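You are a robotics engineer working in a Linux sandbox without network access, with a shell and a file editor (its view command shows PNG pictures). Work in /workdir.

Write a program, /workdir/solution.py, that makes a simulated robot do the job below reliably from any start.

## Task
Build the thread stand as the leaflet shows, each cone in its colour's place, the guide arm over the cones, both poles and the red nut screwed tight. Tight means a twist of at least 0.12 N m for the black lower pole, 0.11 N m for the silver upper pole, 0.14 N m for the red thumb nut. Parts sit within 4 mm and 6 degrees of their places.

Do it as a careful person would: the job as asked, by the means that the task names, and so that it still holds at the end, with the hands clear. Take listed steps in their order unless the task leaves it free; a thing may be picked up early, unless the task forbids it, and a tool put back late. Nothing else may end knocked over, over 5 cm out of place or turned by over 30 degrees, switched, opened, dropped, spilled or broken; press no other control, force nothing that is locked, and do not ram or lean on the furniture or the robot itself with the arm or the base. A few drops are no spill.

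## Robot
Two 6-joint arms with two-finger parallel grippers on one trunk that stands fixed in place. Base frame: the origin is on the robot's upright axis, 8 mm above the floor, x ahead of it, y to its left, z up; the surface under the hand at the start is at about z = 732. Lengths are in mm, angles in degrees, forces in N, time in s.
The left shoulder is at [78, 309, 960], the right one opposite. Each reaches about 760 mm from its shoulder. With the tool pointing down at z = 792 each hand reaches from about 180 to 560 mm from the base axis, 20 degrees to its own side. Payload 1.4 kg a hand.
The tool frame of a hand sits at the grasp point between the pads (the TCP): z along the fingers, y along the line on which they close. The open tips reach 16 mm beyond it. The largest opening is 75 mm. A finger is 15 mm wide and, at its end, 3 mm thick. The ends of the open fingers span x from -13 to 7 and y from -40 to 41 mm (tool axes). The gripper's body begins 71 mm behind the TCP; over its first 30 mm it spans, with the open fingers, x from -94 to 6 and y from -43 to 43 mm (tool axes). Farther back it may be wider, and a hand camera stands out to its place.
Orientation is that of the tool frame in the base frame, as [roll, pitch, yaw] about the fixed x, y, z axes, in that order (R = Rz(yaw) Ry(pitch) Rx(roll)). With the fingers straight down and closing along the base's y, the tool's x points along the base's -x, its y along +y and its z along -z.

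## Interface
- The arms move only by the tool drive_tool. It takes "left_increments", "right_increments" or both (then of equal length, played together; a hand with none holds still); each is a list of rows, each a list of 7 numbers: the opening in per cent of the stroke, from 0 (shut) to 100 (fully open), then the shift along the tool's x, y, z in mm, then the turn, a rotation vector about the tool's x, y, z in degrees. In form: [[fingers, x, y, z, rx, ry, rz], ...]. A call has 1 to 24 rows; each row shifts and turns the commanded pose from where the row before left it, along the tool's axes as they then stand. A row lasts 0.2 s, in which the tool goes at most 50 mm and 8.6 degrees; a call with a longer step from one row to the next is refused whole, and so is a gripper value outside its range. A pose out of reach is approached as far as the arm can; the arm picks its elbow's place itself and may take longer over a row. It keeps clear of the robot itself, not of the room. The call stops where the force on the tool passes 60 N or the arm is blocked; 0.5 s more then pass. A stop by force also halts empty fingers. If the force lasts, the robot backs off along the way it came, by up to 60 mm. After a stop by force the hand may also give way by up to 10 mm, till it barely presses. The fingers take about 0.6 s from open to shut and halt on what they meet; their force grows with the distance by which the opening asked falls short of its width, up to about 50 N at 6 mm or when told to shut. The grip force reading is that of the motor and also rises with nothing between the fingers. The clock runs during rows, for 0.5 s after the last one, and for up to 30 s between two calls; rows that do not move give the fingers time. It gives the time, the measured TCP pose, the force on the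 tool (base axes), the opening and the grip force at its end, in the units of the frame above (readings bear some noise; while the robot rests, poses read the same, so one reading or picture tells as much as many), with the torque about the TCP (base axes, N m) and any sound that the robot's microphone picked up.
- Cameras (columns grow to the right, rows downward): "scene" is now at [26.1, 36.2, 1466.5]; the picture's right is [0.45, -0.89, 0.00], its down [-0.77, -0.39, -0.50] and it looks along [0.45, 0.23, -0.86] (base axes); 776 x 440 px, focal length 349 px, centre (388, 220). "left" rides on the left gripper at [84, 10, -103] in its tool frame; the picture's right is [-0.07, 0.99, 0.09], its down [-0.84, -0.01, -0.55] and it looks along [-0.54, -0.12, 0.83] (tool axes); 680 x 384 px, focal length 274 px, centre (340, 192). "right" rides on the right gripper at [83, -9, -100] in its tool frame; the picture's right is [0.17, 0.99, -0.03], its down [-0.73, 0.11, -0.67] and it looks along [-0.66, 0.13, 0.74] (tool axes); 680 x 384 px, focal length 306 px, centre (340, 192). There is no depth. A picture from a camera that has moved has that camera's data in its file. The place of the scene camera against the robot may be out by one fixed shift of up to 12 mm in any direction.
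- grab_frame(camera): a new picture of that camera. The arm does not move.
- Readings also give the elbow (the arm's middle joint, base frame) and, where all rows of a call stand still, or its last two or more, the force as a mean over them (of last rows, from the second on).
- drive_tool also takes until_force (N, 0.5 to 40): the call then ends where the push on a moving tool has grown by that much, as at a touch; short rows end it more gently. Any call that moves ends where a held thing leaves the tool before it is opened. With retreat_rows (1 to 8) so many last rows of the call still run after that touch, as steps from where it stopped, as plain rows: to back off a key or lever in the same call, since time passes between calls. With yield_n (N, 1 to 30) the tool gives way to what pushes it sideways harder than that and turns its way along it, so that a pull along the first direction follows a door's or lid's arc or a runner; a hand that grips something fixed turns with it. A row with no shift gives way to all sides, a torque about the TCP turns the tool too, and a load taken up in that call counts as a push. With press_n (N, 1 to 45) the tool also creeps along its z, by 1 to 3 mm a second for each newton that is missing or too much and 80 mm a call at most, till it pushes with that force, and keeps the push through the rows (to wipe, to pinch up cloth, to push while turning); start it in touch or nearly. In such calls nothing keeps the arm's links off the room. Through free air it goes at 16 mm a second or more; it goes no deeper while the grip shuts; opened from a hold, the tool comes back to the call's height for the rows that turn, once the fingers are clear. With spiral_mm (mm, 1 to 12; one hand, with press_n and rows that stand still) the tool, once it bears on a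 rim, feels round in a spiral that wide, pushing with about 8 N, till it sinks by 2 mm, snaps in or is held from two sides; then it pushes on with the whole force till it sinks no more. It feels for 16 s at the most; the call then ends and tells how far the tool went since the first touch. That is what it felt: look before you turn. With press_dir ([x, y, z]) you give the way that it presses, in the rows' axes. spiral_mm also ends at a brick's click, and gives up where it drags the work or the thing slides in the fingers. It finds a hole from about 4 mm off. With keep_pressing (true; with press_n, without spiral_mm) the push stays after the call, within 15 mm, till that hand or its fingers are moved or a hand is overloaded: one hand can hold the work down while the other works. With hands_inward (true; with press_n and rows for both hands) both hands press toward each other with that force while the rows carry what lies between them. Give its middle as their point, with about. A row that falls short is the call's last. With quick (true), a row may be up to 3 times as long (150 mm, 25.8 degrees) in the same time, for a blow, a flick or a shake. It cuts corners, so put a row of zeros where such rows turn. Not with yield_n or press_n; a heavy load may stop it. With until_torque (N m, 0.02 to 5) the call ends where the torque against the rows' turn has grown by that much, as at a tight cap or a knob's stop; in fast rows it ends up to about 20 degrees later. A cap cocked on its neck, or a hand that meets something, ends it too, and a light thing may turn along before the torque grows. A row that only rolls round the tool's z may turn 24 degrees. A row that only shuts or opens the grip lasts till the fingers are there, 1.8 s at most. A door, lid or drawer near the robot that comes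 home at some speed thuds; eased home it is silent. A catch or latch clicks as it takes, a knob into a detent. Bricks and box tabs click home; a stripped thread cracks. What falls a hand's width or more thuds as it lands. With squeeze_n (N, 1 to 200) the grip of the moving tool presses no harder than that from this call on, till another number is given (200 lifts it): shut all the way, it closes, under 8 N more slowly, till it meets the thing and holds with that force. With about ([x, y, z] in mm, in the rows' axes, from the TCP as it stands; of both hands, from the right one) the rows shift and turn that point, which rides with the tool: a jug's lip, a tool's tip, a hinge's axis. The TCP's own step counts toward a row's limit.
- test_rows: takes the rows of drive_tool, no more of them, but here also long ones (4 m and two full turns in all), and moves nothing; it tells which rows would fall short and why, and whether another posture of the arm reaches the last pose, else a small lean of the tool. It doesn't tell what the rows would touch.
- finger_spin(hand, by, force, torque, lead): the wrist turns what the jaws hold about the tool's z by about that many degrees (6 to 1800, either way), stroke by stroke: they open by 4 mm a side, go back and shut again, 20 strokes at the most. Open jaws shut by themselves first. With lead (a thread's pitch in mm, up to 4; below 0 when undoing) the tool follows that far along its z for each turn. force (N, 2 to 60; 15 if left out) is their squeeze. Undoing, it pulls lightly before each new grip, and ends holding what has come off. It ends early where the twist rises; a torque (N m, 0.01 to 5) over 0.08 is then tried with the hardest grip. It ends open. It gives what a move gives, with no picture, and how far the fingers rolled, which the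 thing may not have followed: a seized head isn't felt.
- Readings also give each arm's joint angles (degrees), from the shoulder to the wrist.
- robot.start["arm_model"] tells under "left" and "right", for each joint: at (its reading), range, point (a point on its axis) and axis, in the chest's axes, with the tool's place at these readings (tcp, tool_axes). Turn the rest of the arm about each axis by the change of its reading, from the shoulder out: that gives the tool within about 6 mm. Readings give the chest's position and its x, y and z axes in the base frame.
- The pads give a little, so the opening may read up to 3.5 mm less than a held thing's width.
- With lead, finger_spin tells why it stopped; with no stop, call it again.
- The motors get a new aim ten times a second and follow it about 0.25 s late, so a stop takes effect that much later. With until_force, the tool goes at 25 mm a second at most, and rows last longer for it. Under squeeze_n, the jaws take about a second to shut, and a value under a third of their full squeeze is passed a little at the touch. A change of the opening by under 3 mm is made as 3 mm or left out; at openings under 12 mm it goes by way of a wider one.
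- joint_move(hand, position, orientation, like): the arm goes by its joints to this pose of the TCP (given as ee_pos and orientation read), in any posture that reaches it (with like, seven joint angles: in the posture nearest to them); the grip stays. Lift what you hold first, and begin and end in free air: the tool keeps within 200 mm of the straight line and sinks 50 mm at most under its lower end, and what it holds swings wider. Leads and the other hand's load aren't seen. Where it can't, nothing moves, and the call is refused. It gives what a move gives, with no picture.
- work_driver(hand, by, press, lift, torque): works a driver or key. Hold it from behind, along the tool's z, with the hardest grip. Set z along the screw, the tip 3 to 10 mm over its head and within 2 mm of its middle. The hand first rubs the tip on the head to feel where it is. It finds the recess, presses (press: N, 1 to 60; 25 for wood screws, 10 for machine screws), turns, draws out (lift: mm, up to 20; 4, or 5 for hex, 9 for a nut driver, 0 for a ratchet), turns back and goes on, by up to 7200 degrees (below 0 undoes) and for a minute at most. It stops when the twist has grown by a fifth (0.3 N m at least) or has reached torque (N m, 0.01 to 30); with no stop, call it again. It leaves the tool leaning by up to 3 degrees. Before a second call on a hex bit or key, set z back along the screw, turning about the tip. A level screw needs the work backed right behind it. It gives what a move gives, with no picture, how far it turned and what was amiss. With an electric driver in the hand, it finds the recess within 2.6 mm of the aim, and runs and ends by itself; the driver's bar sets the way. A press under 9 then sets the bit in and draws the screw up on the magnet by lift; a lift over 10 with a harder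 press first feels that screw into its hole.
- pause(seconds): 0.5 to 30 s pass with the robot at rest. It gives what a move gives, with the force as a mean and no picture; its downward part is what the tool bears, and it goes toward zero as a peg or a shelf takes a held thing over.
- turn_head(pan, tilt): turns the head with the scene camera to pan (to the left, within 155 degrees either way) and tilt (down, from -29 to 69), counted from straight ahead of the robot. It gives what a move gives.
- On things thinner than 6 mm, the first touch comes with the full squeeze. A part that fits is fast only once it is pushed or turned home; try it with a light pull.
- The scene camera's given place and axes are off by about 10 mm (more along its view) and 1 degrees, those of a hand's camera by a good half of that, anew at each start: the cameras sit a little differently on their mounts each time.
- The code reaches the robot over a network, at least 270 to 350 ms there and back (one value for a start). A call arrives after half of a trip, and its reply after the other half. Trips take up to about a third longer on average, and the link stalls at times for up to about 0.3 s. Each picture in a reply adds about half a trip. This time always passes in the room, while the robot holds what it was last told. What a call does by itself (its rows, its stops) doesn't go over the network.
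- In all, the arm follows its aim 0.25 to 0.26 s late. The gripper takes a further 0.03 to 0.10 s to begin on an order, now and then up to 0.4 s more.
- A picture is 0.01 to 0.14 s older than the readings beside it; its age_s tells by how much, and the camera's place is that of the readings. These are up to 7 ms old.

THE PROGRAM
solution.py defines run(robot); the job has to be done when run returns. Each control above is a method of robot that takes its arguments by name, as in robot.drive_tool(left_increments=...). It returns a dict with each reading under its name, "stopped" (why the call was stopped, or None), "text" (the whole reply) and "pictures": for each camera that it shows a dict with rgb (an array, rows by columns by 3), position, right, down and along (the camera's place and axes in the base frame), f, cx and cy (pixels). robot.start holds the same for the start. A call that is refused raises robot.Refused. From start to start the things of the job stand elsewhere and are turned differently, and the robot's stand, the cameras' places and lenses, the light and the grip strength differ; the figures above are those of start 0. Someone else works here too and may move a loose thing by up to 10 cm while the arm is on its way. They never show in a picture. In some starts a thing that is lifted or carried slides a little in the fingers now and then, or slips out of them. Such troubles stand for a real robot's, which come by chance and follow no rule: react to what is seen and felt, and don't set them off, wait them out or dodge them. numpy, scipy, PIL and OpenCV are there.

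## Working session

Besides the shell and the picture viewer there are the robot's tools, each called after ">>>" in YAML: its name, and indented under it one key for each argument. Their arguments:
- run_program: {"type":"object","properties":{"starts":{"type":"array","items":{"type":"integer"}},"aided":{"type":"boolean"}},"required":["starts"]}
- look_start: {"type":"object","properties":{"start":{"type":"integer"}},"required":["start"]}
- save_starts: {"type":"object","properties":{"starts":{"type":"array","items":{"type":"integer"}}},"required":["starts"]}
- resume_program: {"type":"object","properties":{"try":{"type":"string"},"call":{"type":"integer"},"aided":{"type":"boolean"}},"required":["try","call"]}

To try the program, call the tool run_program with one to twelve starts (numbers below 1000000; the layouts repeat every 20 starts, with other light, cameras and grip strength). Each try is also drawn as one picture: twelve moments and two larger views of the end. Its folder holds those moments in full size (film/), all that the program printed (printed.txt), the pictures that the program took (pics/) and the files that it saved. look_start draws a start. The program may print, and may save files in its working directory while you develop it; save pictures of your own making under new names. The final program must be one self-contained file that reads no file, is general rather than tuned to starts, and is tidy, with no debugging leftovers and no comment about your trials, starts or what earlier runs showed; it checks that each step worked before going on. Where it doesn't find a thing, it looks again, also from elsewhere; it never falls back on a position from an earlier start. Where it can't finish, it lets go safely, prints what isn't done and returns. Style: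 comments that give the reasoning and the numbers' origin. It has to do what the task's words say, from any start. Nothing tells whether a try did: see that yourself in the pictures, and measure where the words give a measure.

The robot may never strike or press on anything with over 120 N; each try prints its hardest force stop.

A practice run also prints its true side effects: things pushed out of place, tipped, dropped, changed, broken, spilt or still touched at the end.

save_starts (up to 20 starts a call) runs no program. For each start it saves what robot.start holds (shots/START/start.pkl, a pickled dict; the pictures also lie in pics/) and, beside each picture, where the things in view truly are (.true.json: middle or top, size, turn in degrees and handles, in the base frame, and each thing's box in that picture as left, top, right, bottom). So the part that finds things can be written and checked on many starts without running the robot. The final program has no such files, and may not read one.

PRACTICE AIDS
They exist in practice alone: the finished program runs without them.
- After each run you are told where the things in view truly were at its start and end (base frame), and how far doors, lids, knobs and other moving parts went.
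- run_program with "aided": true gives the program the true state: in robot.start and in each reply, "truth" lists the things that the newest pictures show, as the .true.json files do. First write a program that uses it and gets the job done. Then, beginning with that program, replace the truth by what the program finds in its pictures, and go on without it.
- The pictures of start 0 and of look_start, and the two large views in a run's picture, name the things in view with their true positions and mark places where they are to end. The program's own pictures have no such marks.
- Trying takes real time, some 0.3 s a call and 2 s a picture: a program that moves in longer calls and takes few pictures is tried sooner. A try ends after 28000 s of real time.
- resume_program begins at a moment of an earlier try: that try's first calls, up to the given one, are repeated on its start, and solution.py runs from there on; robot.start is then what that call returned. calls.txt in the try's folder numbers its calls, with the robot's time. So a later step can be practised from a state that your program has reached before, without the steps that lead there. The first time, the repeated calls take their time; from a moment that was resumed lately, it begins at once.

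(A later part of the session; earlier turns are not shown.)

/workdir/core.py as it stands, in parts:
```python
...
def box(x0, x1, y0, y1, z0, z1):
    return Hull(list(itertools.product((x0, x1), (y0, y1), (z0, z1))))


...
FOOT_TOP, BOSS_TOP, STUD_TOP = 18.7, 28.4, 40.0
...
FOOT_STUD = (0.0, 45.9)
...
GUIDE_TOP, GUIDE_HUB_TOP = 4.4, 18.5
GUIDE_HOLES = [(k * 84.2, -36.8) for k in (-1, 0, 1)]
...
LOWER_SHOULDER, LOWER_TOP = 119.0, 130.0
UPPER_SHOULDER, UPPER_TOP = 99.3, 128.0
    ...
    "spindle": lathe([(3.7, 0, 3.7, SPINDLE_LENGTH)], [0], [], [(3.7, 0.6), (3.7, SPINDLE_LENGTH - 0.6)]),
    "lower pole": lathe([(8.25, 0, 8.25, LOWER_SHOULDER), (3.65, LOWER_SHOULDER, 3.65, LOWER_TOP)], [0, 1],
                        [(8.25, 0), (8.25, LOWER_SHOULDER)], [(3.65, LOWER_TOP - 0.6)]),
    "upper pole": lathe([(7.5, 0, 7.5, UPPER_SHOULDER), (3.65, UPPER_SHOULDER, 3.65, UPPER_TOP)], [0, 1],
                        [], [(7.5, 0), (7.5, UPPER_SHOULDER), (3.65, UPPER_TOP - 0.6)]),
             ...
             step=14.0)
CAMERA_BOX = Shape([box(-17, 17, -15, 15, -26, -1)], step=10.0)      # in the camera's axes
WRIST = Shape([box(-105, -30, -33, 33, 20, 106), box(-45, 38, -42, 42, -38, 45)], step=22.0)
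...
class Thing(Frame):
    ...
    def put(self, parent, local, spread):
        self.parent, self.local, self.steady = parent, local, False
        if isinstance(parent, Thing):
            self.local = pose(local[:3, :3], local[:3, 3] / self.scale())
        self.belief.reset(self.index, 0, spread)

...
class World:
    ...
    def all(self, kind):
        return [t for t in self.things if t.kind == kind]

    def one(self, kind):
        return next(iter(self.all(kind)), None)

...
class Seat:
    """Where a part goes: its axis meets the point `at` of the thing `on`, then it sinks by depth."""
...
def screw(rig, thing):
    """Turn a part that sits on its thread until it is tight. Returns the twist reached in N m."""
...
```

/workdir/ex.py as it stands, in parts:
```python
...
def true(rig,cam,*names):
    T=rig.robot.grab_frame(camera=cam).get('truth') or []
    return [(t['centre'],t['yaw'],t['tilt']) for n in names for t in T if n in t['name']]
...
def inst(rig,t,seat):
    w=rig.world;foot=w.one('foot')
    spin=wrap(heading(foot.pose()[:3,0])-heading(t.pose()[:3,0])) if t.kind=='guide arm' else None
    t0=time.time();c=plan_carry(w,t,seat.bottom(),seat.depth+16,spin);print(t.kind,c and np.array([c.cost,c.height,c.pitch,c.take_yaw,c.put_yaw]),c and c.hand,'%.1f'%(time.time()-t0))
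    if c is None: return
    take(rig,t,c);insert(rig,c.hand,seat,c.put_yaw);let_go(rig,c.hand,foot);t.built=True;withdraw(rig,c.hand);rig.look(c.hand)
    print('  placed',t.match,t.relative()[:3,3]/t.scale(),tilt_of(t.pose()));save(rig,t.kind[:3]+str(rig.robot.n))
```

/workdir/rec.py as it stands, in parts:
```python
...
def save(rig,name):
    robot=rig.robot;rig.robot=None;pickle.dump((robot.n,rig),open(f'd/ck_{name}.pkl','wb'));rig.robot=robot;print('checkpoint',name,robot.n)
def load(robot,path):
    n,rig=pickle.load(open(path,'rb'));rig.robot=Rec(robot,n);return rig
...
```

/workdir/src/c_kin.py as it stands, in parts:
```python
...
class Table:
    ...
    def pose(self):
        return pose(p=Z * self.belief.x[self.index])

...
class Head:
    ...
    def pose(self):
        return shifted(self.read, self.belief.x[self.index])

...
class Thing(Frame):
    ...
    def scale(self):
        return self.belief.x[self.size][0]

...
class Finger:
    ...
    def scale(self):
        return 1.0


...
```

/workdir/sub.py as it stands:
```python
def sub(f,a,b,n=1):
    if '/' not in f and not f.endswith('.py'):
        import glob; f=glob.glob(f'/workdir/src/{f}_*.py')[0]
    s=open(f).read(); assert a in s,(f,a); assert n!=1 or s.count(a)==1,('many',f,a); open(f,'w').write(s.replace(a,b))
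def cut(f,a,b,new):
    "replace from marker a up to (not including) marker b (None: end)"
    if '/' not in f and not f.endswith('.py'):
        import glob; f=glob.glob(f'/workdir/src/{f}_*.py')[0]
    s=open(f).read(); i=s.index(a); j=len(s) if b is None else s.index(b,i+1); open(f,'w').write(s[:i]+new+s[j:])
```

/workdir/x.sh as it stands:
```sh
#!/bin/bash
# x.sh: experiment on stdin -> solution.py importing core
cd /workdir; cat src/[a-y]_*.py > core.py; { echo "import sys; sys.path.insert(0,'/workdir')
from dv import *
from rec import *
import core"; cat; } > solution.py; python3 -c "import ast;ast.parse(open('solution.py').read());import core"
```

View /workdir/v/m.png

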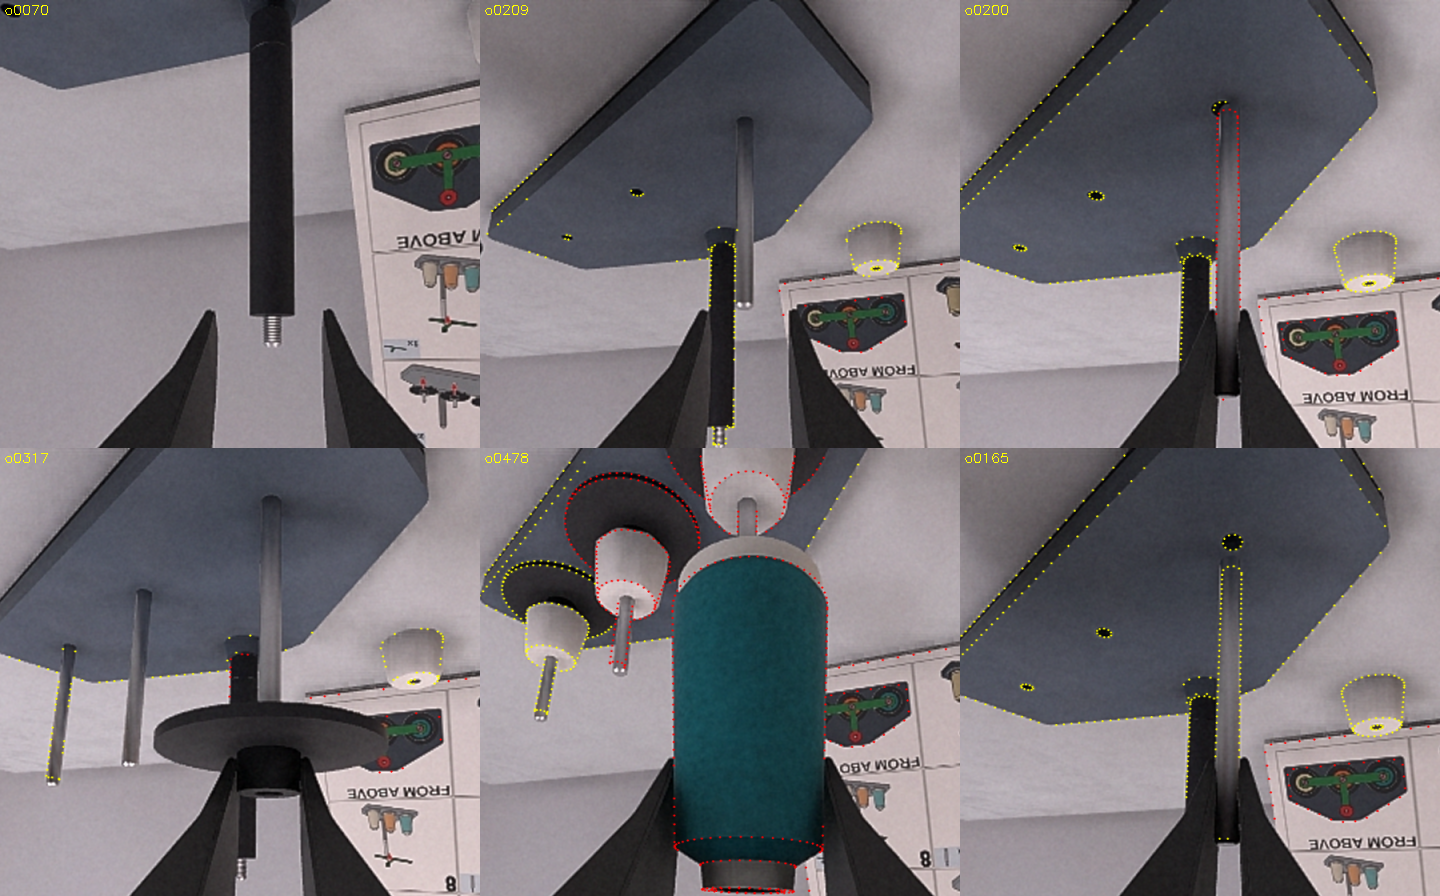

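```bash
cd /workdir && python3 - <<'E'
from sub import *
sub('b','box(-17, 17, -15, 15, -26, -1)','box(-17, 17, -15, 15, -26, -2)')
E
./x.sh <<'E'
from ex import *
def run(robot):
    rig=load(robot,'/workdir/runs/013_start0/d/ck_cre535.pkl');w=rig.world;foot=w.one('foot')
    low=w.one('lower pole');low.put(foot,pose(p=np.array([*FOOT_STUD,BOSS_TOP])*low.scale()),[.1,.1,.2,.1,.1,0]);low.steady=True
    t=up=w.one('upper pole');inst(rig,t,Seat(t.kind,low,(0,0,LOWER_TOP),11,thread=4.3));screw(rig,t);save(rig,'screwed');print(true(rig,'left','upper'))
    t=g=w.one('guide arm');inst(rig,t,Seat(t.kind,up,(0,0,UPPER_TOP),28.7));print(true(rig,'left','guide'))
    t=w.one('nut');inst(rig,t,Seat(t.kind,up,(0,0,UPPER_TOP),10.2,thread=4.3));screw(rig,t);save(rig,'nut');print(true(rig,'left','guide','nut'))
    E=sorted(w.all('eyelet'),key=lambda t:-t.pose()[1,3])
    for t,at in zip(E,GUIDE_HOLES): inst(rig,t,Seat(t.kind,g,(*at,GUIDE_TOP),4.3,thread=1.5))
E
```

```text
(no output)
```

>>> resume_program:
  try: "013_start0"
  call: 535
  aided: true

```text
start 0: the program ran to its end; ended at 1708 s after 350 calls; force stops 0; side effects: stand eye2 on the floor; picture: runs/014_start0/film.png
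truly, at the start (base frame, mm): steel spindle middle [493.0, -98.0, 792.0], turned -142.0 degrees; black cone dish middle [275.0, 515.0, 740.0], turned 13.0 degrees; white cone centre middle [302.0, 310.0, 746.0], turned 131.0 degrees; teal thread cone middle [412.0, 394.0, 784.0], turned -138.0 degrees; steel spindle middle [491.0, -145.0, 792.0], turned 8.0 degrees; black cone dish middle [434.0, 552.0, 740.0], turned -176.0 degrees; white cone centre middle [626.0, 305.0, 746.0], turned 83.0 degrees; orange thread cone middle [499.0, 386.0, 784.0], turned 168.0 degrees; steel spindle middle [489.0, -193.0, 792.0], turned -153.0 degrees; black cone dish middle [568.0, 515.0, 740.0], turned 115.0 degrees; white cone centre middle [572.0, 684.0, 746.0], turned 36.0 degrees; cream thread cone middle [337.0, 412.0, 784.0], turned -96.0 degrees; green guide arm middle [390.0, 30.0, 741.0], turned -104.0 degrees; pink thread eyelet middle [638.0, -120.0, 739.0], turned 45.0 degrees; pink thread eyelet middle [440.0, -313.0, 739.0], turned -61.0 degrees; pink thread eyelet middle [288.0, -6.0, 739.0], turned 115.0 degrees
truly, at the end (base frame, mm): black cone dish middle [465.0, 238.0, 759.0], turned -1.0 degrees; teal thread cone middle [467.0, 239.0, 807.0], turned -151.0 degrees; black cone dish middle [548.0, 91.0, 759.0], turned 139.0 degrees; orange thread cone middle [508.0, 164.0, 807.0], turned 130.0 degrees; black cone dish middle [507.0, 165.0, 759.0], turned 92.0 degrees; cream thread cone middle [550.0, 91.0, 807.0], turned -162.0 degrees; green guide arm middle [536.0, 189.0, 990.0], turned -71.0 degrees; pink thread eyelet middle [638.0, -120.0, 739.0], turned 45.0 degrees; black lower pole middle [570.0, 201.0, 826.0], turned -149.0 degrees; silver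 upper pole middle [570.0, 201.0, 945.0], turned -65.0 degrees; red thumb nut middle [570.0, 201.0, 1008.0], turned -38.0 degrees; thread stand foot middle [530.0, 178.0, 752.0], turned -61.0 degrees; parts rack middle [492.0, -169.0, 755.0], turned -93.0 degrees; brass rivet cap middle [286.0, 773.0, 741.0], turned -132.0 degrees; brass rivet cap middle [255.0, 801.0, 741.0], turned -132.0 degrees; red ankle cap middle [345.0, 776.0, 741.0], turned -132.0 degrees
 m 0.82 F [-0.5, -0.4, 7.5] 29.3 
  683 hover [0.18 0.17 1.74] m 0.92 F [-4.5, 0.9, -3.1] 29.3 
  684 entered [ 1.29  0.67 -3.7 ] m 0.92 F [0.1, -0.5, 6.7] 29.3 
  685 spiral [ 3.61  1.21 -7.66] m 0.92 F [-10.2, 1.4, 11.4] 29.3 the left tool went since the first touch: [0.9, 0.1, -1.5]
  686 pushed [ 3.57  1.26 -7.44] m 0.92 F [-9.3, 0.3, 12.0] 29.3 
  placed 0.8157894736842105 [  1.25  48.74 274.56] 0.8480401312444484
checkpoint nut689 689
strokes ('left', 6.5, 56, np.float64(39.47014414216934), np.float64(-70.52985585783067))
 stroke 0 0.05 [ -0.27  47.83 274.62] None
 stroke 1 0.08 [ -0.27  47.8  274.45] None
 stroke 2 0.16 [ -0.19  47.76 274.36] None
 stroke 3 0.13 [ -0.22  47.77 273.9 ] None
 stroke 4 0.14 [ -0.22  47.77 273.9 ] None
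 stroke 5 0.17 [ -0.22  47.77 273.9 ] None
 stroke 6 0.07 [ -0.22  47.77 273.9 ] None
 stroke 7 0.15 [ -0.22  47.77 273.9 ] None
 stroke 8 0.13 [ -0.22  47.77 273.9 ] None
 stroke 9 0.12 [ -0.22  47.77 273.9 ] None
 stroke 10 0.17 [ -0.22  47.77 273.9 ] None
 stroke 11 0.14 [ -0.22  47.77 273.9 ] None
 stroke 12 0.10 [ -0.24  47.81 270.64] None
 stroke 13 0.18 [ -0.24  47.81 270.64] None
 stroke 14 0.14 [ -0.24  47.81 270.64] None
 stroke 15 0.01 [ -0.24  47.81 270.64] None
 stroke 16 0.15 [ -0.24  47.81 270.64] None
 stroke 17 0.15 [ -0.24  47.81 270.64] None
 stroke 18 -0.23 [ -0.24  47.81 270.64] stopped in row 9 (left hand): the torque grew by the amount asked; the commanded pose is now the measured one
 final [0.41 0.34 0.43 0.51 0.51 0.68]
checkpoint nut 822
[([535.0, 189.0, 990.0], -71.0, 0)]
eyelet [ 39.29   7.    35.   -63.08 -58.36] left 1.4
  842 hover [ 0.09 -0.32  2.55] m 0.67 F [-1.4, 0.5, -2.5] 13.4 
  843 entered [-0.02 -1.48 -1.78] m 0.67 F [1.2, 1.2, 8.6] 13.4 
  856 hover [ 0.31 -0.36  2.41] m 0.62 F [-0.8, -0.2, -1.9] 13.4 
  857 entered [ 0.07 -1.11 -1.95] m 0.62 F [-4.8, 0.1, 4.0] 13.4 
  858 spiral [ 0.3   0.91 -3.17] m 0.62 F [-0.9, -0.8, 13.2] 13.4 the left tool went since the first touch: [0.0, 0.5, -0.3]
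  859 pushed [ 0.5   1.4  -3.25] m 0.62 F [-2.4, -1.6, 10.1] 13.4 
  placed 0.5277777777777778 [-84.19 -27.01 246.8 ] 4.277841383646688
checkpoint eye862 862
eyelet None None 0.4
eyelet [88.02  7.   48.   28.89 39.05] right 0.7
  880 hover [-0.43 -0.17  2.08] m 0.85 F [4.7, 3.2, 3.5] 13.4 
  881 entered [ 2.86  1.9  -8.35] m 0.85 F [5.3, 4.3, 3.3] 13.4 
  882 pushed [  7.24   5.74 -14.46] m 0.85 F [2.9, 1.1, 5.3] 13.4 
  placed 0.8 [ 83.66 -17.91 237.49] 3.0494203556941355
checkpoint eye885 885
```

```bash
cd /workdir; cut -c1-170 runs/014_start0/printed.txt | head -42; ls runs/014_start0/d/o* | sed 's/.*\/o0//;s/.png//' | tr '\n' ' '
```

```text
upper pole [ 10.5   70.    56.   -46.12 -10.6 ] left 0.3
  550 hover [0.45 0.58 3.45] m 0.87 F [-0.3, 1.0, -0.9] 14.4 
  551 entered [ 0.65  0.87 -7.16] m 0.87 F [-3.4, 0.0, 7.0] 14.4 
  552 pushed [ 1.1   0.67 -7.86] m 0.87 F [-7.2, 2.6, 8.9] 14.4 
  placed 0.8636363636363636 [  0.02  45.74 152.4 ] 0.2396273595907259
checkpoint upp555 555
strokes ('left', 70, 42, np.float64(49.363100716213), np.float64(-70.636899283787))
 stroke 0 0.07 [  0.16  45.84 152.52] None
 stroke 1 0.06 [  0.23  45.73 152.07] None
 stroke 2 0.05 [  0.26  45.65 151.81] None
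 stroke 3 0.06 [  0.29  45.61 151.48] None
 stroke 4 0.06 [  0.31  45.56 151.01] None
 stroke 5 0.07 [  0.34  45.53 150.79] None
 stroke 6 0.04 [  0.35  45.5  150.58] None
 stroke 7 0.11 [  0.37  45.48 150.3 ] None
 stroke 8 0.22 [  0.38  45.47 149.86] None
 stroke 9 -0.14 [  0.38  45.47 149.52] stopped in row 3 (left hand): the torque grew by the amount asked; the commanded pose is now the measured one
 final [0.48 0.28 0.37 0.23 0.3  0.32]
checkpoint screwed 632
[]
guide arm [  5.32   8.    35.   -36.94   6.63] left 0.5
  653 hover [-0.68  0.02  3.59] m 0.98 F [4.9, -1.8, 1.6] 19.9 
  654 entered [ -0.01  -0.23 -11.21] m 0.98 F [7.2, -2.1, 3.2] 19.9 
  655 lowered [ -0.05  -0.65 -23.93] m 0.98 F [6.8, -1.4, 2.2] 19.9 
  656 pushed [  1.13  -0.34 -29.69] m 0.98 F [2.2, -0.7, 10.2] 19.9 
  placed 0.9748427672955975 [  1.1    8.94 248.12] 2.1057680965782684
checkpoint gui659 659
[([538.0, 182.0, 989.0], -60.0, 2)]
nut [ 41.28   6.5   48.   -23.02 -10.69] left 1.1
  674 hover [ 0.06 -0.08  2.82] m 0.82 F [4.5, -0.7, 2.5] 29.5 
  675 entered [ 1.51  0.12 -4.04] m 0.82 F [-0.5, -0.4, 7.5] 29.3 
  683 hover [0.18 0.17 1.74] m 0.92 F [-4.5, 0.9, -3.1] 29.3 
  684 entered [ 1.29  0.67 -3.7 ] m 0.92 F [0.1, -0.5, 6.7] 29.3 
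  685 spiral [ 3.61  1.21 -7.66] m 0.92 F [-10.2, 1.4, 11.4] 29.3 the left tool went since the first touch: [0.9, 0.1, -1.5]
  686 pushed [ 3.57  1.26 -7.44] m 0.92 F [-9.3, 0.3, 12.0] 29.3 
  placed 0.8157894736842105 [  1.25  48.74 274.56] 0.8480401312444484
checkpoint nut689 689
strokes ('left', 6.5, 56, np.float64(39.47014414216934), np.float64(-70.52985585783067))
 stroke 0 0.05 [ -0.27  47.83 274.62] None
 stroke 1 0.08 [ -0.27  47.8  274.45] None
 stroke 2 0.16 [ -0.19  47.76 274.36] None
 stroke 3 0.13 [ -0.22  47.77 273.9 ] None
538 540 546 548 555 558 560 566 574 580 586 592 599 604 610 616 622 636 638 650 652 659 663 665 670 672 677 679 689 692 694 701 708 716 722 728 734 740 746 752 757 764 770 776 782 788 794 799 805 811 826 828 835 837 845 848 850 862 866 868 875 877 885 
```

```bash
cd /workdir && ls && wc -l src/*.py && cat src/a_geom.py src/b_shapes.py
```

```text
__pycache__
ba.pkl
ba.py
ba2.py
build.sh
core.py
dv.py
eng.py
err.py
err2.py
ex.py
ff.py
kfit.py
ld.py
lf.py
lg.py
lib0.py
mont.py
pics
poses.pkl
rec.py
runs
shots
solution.py
src
start0
sub.py
t1.py
t2.py
t3.py
t4.py
tr.py
v
x.sh
  162 src/a_geom.py
  161 src/b_shapes.py
  283 src/c_kin.py
  290 src/d_world.py
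  313 src/e_find.py
  209 src/f_motion.py
   81 src/g_look.py
  128 src/h_plan.py
  193 src/i_skills.py
 1820 total
import itertools

import cv2
import numpy as np
from scipy.spatial import ConvexHull
from scipy.spatial.transform import Rotation

# ----------------------------------------------------------------------------
# Frames. A pose is a 4 x 4 matrix; lengths are in mm and angles in degrees.
# ----------------------------------------------------------------------------
X, Y, Z = np.eye(3)
RAD = np.pi / 180
norm = np.linalg.norm


def unit(v):
    return np.asarray(v, float) / np.maximum(norm(v, axis=-1, keepdims=True), 1e-9)


def turn(vector):
    """The rotation matrix of a rotation vector."""
    return cv2.Rodrigues(np.asarray(vector, float) * RAD)[0]


def turn_of(R):
    """The rotation vector of a rotation matrix."""
    return Rotation.from_matrix(R).as_rotvec() / RAD


def swing(a, b):
    """The shortest rotation vector that takes direction a to direction b."""
    axis = np.cross(a, b)
    if norm(axis) < 1e-9:
        return np.zeros(3) if np.dot(a, b) > 0 else 180 * unit(np.cross(a, X + 0.3 * Y))
    return unit(axis) * np.arctan2(norm(axis), np.dot(a, b)) / RAD


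def pose(R=np.eye(3), p=(0, 0, 0)):
    T = np.eye(4)
    T[:3, :3], T[:3, 3] = R, p
    return T


def inv(T):
    return pose(T[:3, :3].T, -T[:3, :3].T @ T[:3, 3])


def apply(T, points):
    return np.asarray(points, float) @ T[:3, :3].T + T[:3, 3]


def shifted(T, by):
    return pose(T[:3, :3], T[:3, 3] + by)


def turned(T, vector, about):
    R = turn(vector)
    return pose(R, about - R @ about) @ T


def between(A, B, share):
    R = A[:3, :3] @ turn(share * turn_of(A[:3, :3].T @ B[:3, :3]))
    return pose(R, A[:3, 3] + share * (B[:3, 3] - A[:3, 3]))


def apart(A, B):
    """The distance and the angle between two poses."""
    return norm(A[:3, 3] - B[:3, 3]), norm(turn_of(A[:3, :3].T @ B[:3, :3]))


def level(v):
    return np.multiply(v, (1, 1, 0))


def heading(v):
    return np.arctan2(v[1], v[0]) / RAD


def wrap(angle):
    return (angle + 180) % 360 - 180


def tilt_of(T):
    return np.arccos(np.clip(T[2, 2], -1, 1)) / RAD


# ----------------------------------------------------------------------------
# Solids (for clearance and for what hides what) and edges (for the pictures).
# ----------------------------------------------------------------------------
class Round:
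    """A truncated cone along z."""

    def __init__(self, r0, z0, r1, z1, x=0.0, y=0.0):
        self.r0, self.z0, self.r1, self.z1, self.at = r0, z0, r1, z1, np.array([x, y, 0.0])
        self.slope = (r1 - r0) / (z1 - z0)

    def distance(self, P):
        z = np.clip(P[:, 2], self.z0, self.z1)
        side = np.hypot(P[:, 0] - self.at[0], P[:, 1] - self.at[1]) - self.r0 - self.slope * (z - self.z0)
        end = np.maximum(self.z0 - P[:, 2], P[:, 2] - self.z1)
        return np.where((side > 0) & (end > 0), np.hypot(side, end), np.maximum(side, end))

    def hides(self, P, eye, grow):
        """Which of the lines from the points P to the eye pass through the grown solid."""
        D, Q = eye - P, P - self.at
        dz = np.where(np.abs(D[:, 2]) < 1e-9, 1e-9, D[:, 2])
        ta, tb = (self.z0 - grow - Q[:, 2]) / dz, (self.z1 + grow - Q[:, 2]) / dz
        lo, hi = np.maximum(np.minimum(ta, tb), 0), np.minimum(np.maximum(ta, tb), 1)
        r, dr = self.r0 + grow + self.slope * (Q[:, 2] - self.z0), self.slope * dz
        a = D[:, 0] ** 2 + D[:, 1] ** 2 - dr ** 2
        b = Q[:, 0] * D[:, 0] + Q[:, 1] * D[:, 1] - r * dr
        c = Q[:, 0] ** 2 + Q[:, 1] ** 2 - r ** 2
        t = np.array([lo, hi, np.clip(-b / np.maximum(a, 1e-9), lo, hi)])
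        return (lo < hi) & ((a * t * t + 2 * b * t + c).min(0) < 0)

    def cloud(self, step):
        """Points all over the surface."""
        rings = [(r, z) for r, z in np.linspace((self.r0, self.z0), (self.r1, self.z1),
                                                int((self.z1 - self.z0) / step) + 2)]
        rings += [(r, self.z1) for r in np.arange(self.r1 - step, 0, -step)]
        return np.vstack([ring(r, z, max(6, int(2 * np.pi * r / step))) + self.at for r, z in rings])


class Hull:
    """The convex hull of some corners."""

    def __init__(self, corners):
        self.corners = np.asarray(corners, float)
        hull = ConvexHull(self.corners)
        self.faces, self.planes = hull.simplices, np.unique(hull.equations.round(5), axis=0)

    def distance(self, P):
        return (P @ self.planes[:, :3].T + self.planes[:, 3]).max(1)

    def hides(self, P, eye, grow):
        start = P @ self.planes[:, :3].T + self.planes[:, 3] - grow
        rate = (eye - P) @ self.planes[:, :3].T
        rate = np.where(np.abs(rate) < 1e-9, 1e-9, rate)
        t = -start / rate
        return np.where(rate < 0, t, 0).max(1, initial=0) < np.where(rate > 0, t, 1).min(1, initial=1)

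    def cloud(self, step):
        points = []
        for a, b, c in self.corners[self.faces]:
            n = int(max(norm(b - a), norm(c - a), norm(c - b)) / step) + 1
            i, j = np.nonzero(np.add.outer(np.arange(n + 1), np.arange(n + 1)) <= n)
            points.append(a + np.outer(i / n, b - a) + np.outer(j / n, c - a))
        points = np.vstack([self.corners] + points)
        return points[np.unique(np.round(points / step), axis=0, return_index=True)[1]]


def ring(r, z, n):
    a = np.linspace(0, 2 * np.pi, n, endpoint=False)
    return np.stack([r * np.cos(a), r * np.sin(a), np.full(n, float(z))], 1)


def slab(outline, z0, z1):
    return Hull([(x, y, z) for x, y in outline for z in (z0, z1)])


def box(x0, x1, y0, y1, z0, z1):
    return Hull(list(itertools.product((x0, x1), (y0, y1), (z0, z1))))


class Shape:
    """Solids, and the edges by which a camera knows them: the sides of round solids,
    circles (r, z, x, y) and straight lines. Faint edges help a fit but prove nothing."""

    def __init__(self, solids, sides=(), circles=(), lines=(), faint=(), step=5.0):
        self.solids, self.lines = solids, [(np.array(line, float), True) for line in lines]
        self.sides = [(s, True) for s in sides] + [(s, False) for s in faint if isinstance(s, Round)]
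        self.circles = [(c, True) for c in circles] + [(c, False) for c in faint if not isinstance(c, Round)]
        self.clouds = [s.cloud(step) for s in solids]
        self.cloud = np.vstack(self.clouds)
        self.low, self.high = self.cloud.min(0), self.cloud.max(0)
        self.middle = (self.low + self.high) / 2
        self.radius = norm(self.cloud - self.middle, axis=1).max()

    def distance(self, P):
        return np.min([s.distance(P) for s in self.solids], axis=0)

    def hides(self, P, eye, grow):
        hidden = np.zeros(len(P), bool)
        near = norm(np.cross(unit(P - eye), self.middle - eye), axis=1) < self.radius + grow + 1
        if near.any():
            hidden[near] = np.any([s.hides(P[near], eye, grow) for s in self.solids], axis=0)
        return hidden

    def edges(self, eye, pixel):
        """Points on the edges as seen from eye, their tangents, and which must show.
        pixel is the size of one in mm; circles of only a few are left out."""
        lines, found, step = list(self.lines), [], max(3.5 * pixel, self.radius / 22)
        for s, sure in self.sides:
            e = eye - s.at
            graze = (s.r0 + s.slope * (e[2] - s.z0)) / max(np.hypot(e[0], e[1]), 1e-6)
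            if abs(graze) < 0.95:
                for a in np.arctan2(e[1], e[0]) + np.array([-1, 1]) * np.arccos(graze):
                    out = np.array([np.cos(a), np.sin(a), 0])
                    lines.append((s.at + [out * s.r0 + Z * s.z0, out * s.r1 + Z * s.z1], sure))
        for (a, b), sure in lines:
            n = int(norm(b - a) / step) + 1
            found.append((a + np.outer((np.arange(n) + 0.5) / n, b - a), np.tile(unit(b - a), (n, 1)), [sure] * n))
        for (r, z, *at), sure in self.circles:
            P = ring(r, z, max(10, int(2 * np.pi * r / step)) * (r > min(2 * pixel, 6)))
            found.append((P + [*(at or (0, 0)), 0], np.cross(Z, P) / r, np.full(len(P), sure)))
        return [np.concatenate(column) for column in zip(*found)]


def rim(outline, heights, trim=4.0):
    """The straight edges of an outline at some heights, without their rounded corners."""
    lines = []
    for a, b in zip(np.array(outline, float), np.roll(outline, -1, axis=0)):
        lines += [((*(a + trim * unit(b - a)), z), (*(b - trim * unit(b - a)), z)) for z in heights]
    return lines


def lathe(profile, sides, circles, faint=(), faint_sides=()):
    solids = [Round(*piece) for piece in profile]
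    return Shape(solids, [solids[i] for i in sides], circles, (), [*faint, *(solids[i] for i in faint_sides)], 4.0)


# ----------------------------------------------------------------------------
# The kit, measured by fitting these outlines to close pictures. A kit's size
# differs by some percent as a whole; that factor is estimated with the poses.
# Each part's origin is in the middle of its underside, z up.
# ----------------------------------------------------------------------------
FOOT_TOP, BOSS_TOP, STUD_TOP = 18.7, 28.4, 40.0
FOOT_HOLES = [(k * 84.2, -27.5) for k in (-1, 0, 1)]     # left to right, as the leaflet shows them
FOOT_STUD = (0.0, 45.9)
RACK_TOP, RACK_BLOCK_TOP = 20.9, 45.4
RACK_SPINDLES = [(x, -2.3, 7.5) for x in (-71.7, -23.9, 23.9)]
GUIDE_TOP, GUIDE_HUB_TOP = 4.4, 18.5
GUIDE_HOLES = [(k * 84.2, -36.8) for k in (-1, 0, 1)]
GUIDE_HUB = (0.0, 36.8)
LOWER_SHOULDER, LOWER_TOP = 119.0, 130.0
UPPER_SHOULDER, UPPER_TOP = 99.3, 128.0
SPINDLE_LENGTH = 104.5
LEAFLET_UP = np.array([0, np.sin(30 * RAD), np.cos(30 * RAD)])   # it leans back by 30 degrees


def foot_shape():
    outline = [(-129.2, -68.9), (129.2, -68.9), (129.2, 10.6), (28.7, 67.9), (-28.7, 67.9), (-129.2, 10.6)]
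    boss = Round(13.0, FOOT_TOP, 10.4, BOSS_TOP, *FOOT_STUD)
    stud = Round(3.3, BOSS_TOP, 3.3, STUD_TOP, *FOOT_STUD)
    return Shape([slab(outline, 0, FOOT_TOP), boss, stud], [stud], [(3.6, FOOT_TOP, *at) for at in FOOT_HOLES],
                 rim(outline, (0.3, FOOT_TOP)),
                 [(13.0, FOOT_TOP, *FOOT_STUD), (10.4, BOSS_TOP, *FOOT_STUD), (2.9, STUD_TOP, *FOOT_STUD)], step=7.0)


def rack_shape():
    board = [(-100.4, -98.0), (100.4, -98.0), (100.4, 98.0), (-100.4, 98.0)]
    block = [(-88.9, -15.7), (41.2, -15.7), (41.2, 11.2), (-88.9, 11.2)]
    return Shape([slab(board, 0, RACK_TOP), slab(block, RACK_TOP, RACK_BLOCK_TOP)], (),
                 [(4.3, RACK_TOP, x, -69.2) for x, _, _ in RACK_SPINDLES],
                 rim(board, (0, RACK_TOP)) + rim(block, (RACK_TOP, RACK_BLOCK_TOP))[:2], step=8.0)


def guide_shape():
    hub = Round(10.3, 0, 10.3, GUIDE_HUB_TOP, *GUIDE_HUB)
    outline = [(-7.5, 30), (-7.5, -26.2), (-97.6, -26.2), (-97.6, -47.4), (97.6, -47.4), (97.6, -26.2),
               (7.5, -26.2), (7.5, 30)]
    return Shape([box(-97.6, 97.6, -47.4, -26.2, 0, GUIDE_TOP), box(-7.5, 7.5, -28, 30, 0, GUIDE_TOP), hub], [hub],
                 [(4.3, GUIDE_TOP, *at) for at in GUIDE_HOLES]
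                 + [(r, z, *GUIDE_HUB) for r, z in ((10.3, GUIDE_HUB_TOP), (3.8, GUIDE_HUB_TOP), (10.3, 0.2))],
                 rim(outline, (0, GUIDE_TOP))[:-2], step=4.0)


def on_leaflet(points):
    """Points given across and up the sheet, in the leaflet's frame."""
    points = np.array(points, float)
    return points[:, :1] * X + points[:, 1:] * LEAFLET_UP


def leaflet_shape():
    sheet = on_leaflet([(-223.5, 6), (223.5, 6), (223.5, 324.5), (-223.5, 324.5)])
    plan = on_leaflet([(114, 29.5), (206.5, 29.5), (206.5, 58.5), (170, 79.5), (150, 79.5), (114, 58.5)])
    lines = [line for corners in (sheet, plan) for line in zip(corners, np.roll(corners, -1, axis=0))]
    return Shape([Hull([*sheet, (-223.5, 165, 0), (223.5, 165, 0)])], lines=lines, step=14.0)


CONE = lathe([(25.5, 0, 25.0, 9.6), (27.5, 9.6, 21.5, 93.2), (21.5, 93.2, 13.8, 98.0), (13.8, 98.0, 13.0, 104.8)],
             [1], [(27.5, 9.6), (21.5, 93.2), (10.4, 104.8)], [(13.8, 98.0), (13.0, 104.8)])
SHAPES = {
    "foot": foot_shape(), "rack": rack_shape(), "guide arm": guide_shape(), "leaflet": leaflet_shape(),
    "teal cone": CONE, "orange cone": CONE, "cream cone": CONE,
    "dish": lathe([(37.0, 0, 37.0, 3.5), (10.1, 3.5, 10.1, 16.5)], [], [(37.0, 0), (37.0, 3.5)],
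                  [(10.1, 16.5), (4.0, 16.5)]),
    "centre": lathe([(20.2, 0, 15.1, 28.4)], [], [(15.1, 28.4), (3.8, 28.4)], [(20.2, 0)], [0]),
    "eyelet": lathe([(3.8, 0, 3.8, 4.3), (6.9, 4.3, 6.9, 13.0)], [1], [(6.9, 4.3), (6.9, 13.0)],
                    [(3.8, 0), (2.5, 13.6), (2.5, -0.1)]),
    "nut": lathe([(8.0, 0, 8.0, 5.1), (14.5, 5.1, 14.5, 15.6)], [1], [(14.5, 5.1), (14.5, 15.6), (3.6, 15.6)]),
    "spindle": lathe([(3.7, 0, 3.7, SPINDLE_LENGTH)], [0], [], [(3.7, 0.6), (3.7, SPINDLE_LENGTH - 0.6)]),
    "lower pole": lathe([(8.25, 0, 8.25, LOWER_SHOULDER), (3.65, LOWER_SHOULDER, 3.65, LOWER_TOP)], [0, 1],
                        [(8.25, 0), (8.25, LOWER_SHOULDER)], [(3.65, LOWER_TOP - 0.6)]),
    "upper pole": lathe([(7.5, 0, 7.5, UPPER_SHOULDER), (3.65, UPPER_SHOULDER, 3.65, UPPER_TOP)], [0, 1],
                        [], [(7.5, 0), (7.5, UPPER_SHOULDER), (3.65, UPPER_TOP - 0.6)]),
}
CONES = ("teal cone", "orange cone", "cream cone")


def finger_shape(side):
    """A finger in tool axes, its pad at y = 0: a triangular plate, straight on the camera's
    side. Its outline was triangulated from pictures at different openings."""
    cuts = [(15.0, -5.3, 2.8), (-12.2, -29.5, 7.7), (-44.8, -62.0, 21.5), (-57.0, -94.0, 23.0)]
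    solids = [Hull([(x, side * y, z) for z, back, thick in pair for x in (back, 5.4) for y in (0, thick)])
              for pair in zip(cuts, cuts[1:])]
    line = np.array([(5.3, 21.5, -44.8), (5.3, 7.7, -12.2), (5.4, 2.75, 15.1), (5.1, 0.2, 14.7), (-5.3, 0.15, 14.8),
                     (-17.8, 0.2, 1.0), (-36.2, 1.4, -19.2)]) * [1, side, 1]
    return Shape(solids, lines=list(zip(line, line[1:])), step=9.0)


# The rest of the robot, from the task's figures and from pictures of it; a little generous.
FINGERS = {side: finger_shape(side) for side in (-1, 1)}
PALM = Shape([box(-95, 8, -50, 50, -82, -55), Round(31, -190, 31, -82, -44, 0), box(-20, 88, -12, 12, -122, -102)],
             step=14.0)
CAMERA_BOX = Shape([box(-17, 17, -15, 15, -26, -2)], step=10.0)      # in the camera's axes
WRIST = Shape([box(-105, -30, -33, 33, 20, 106), box(-45, 38, -42, 42, -38, 45)], step=22.0)
FOREARM = Shape([box(-98, 35, -45, 45, -40, 70), box(-95, -25, -36, 36, 70, 245)], step=25.0)
UPPER_ARM = Shape([Round(52, -40, 48, 264)], step=28.0)
TRUNK = Shape([box(-80, 160, -450, 450, 865, 895), Round(40, 895, 40, 1400, -45, 0),
               Round(55, 895, 55, 1010, 60, 300), Round(55, 895, 55, 1010, 60, -300)], step=18.0)
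FINGER_END = 15.5      # how far the tips reach beyond the TCP
STROKE = 75.0
```

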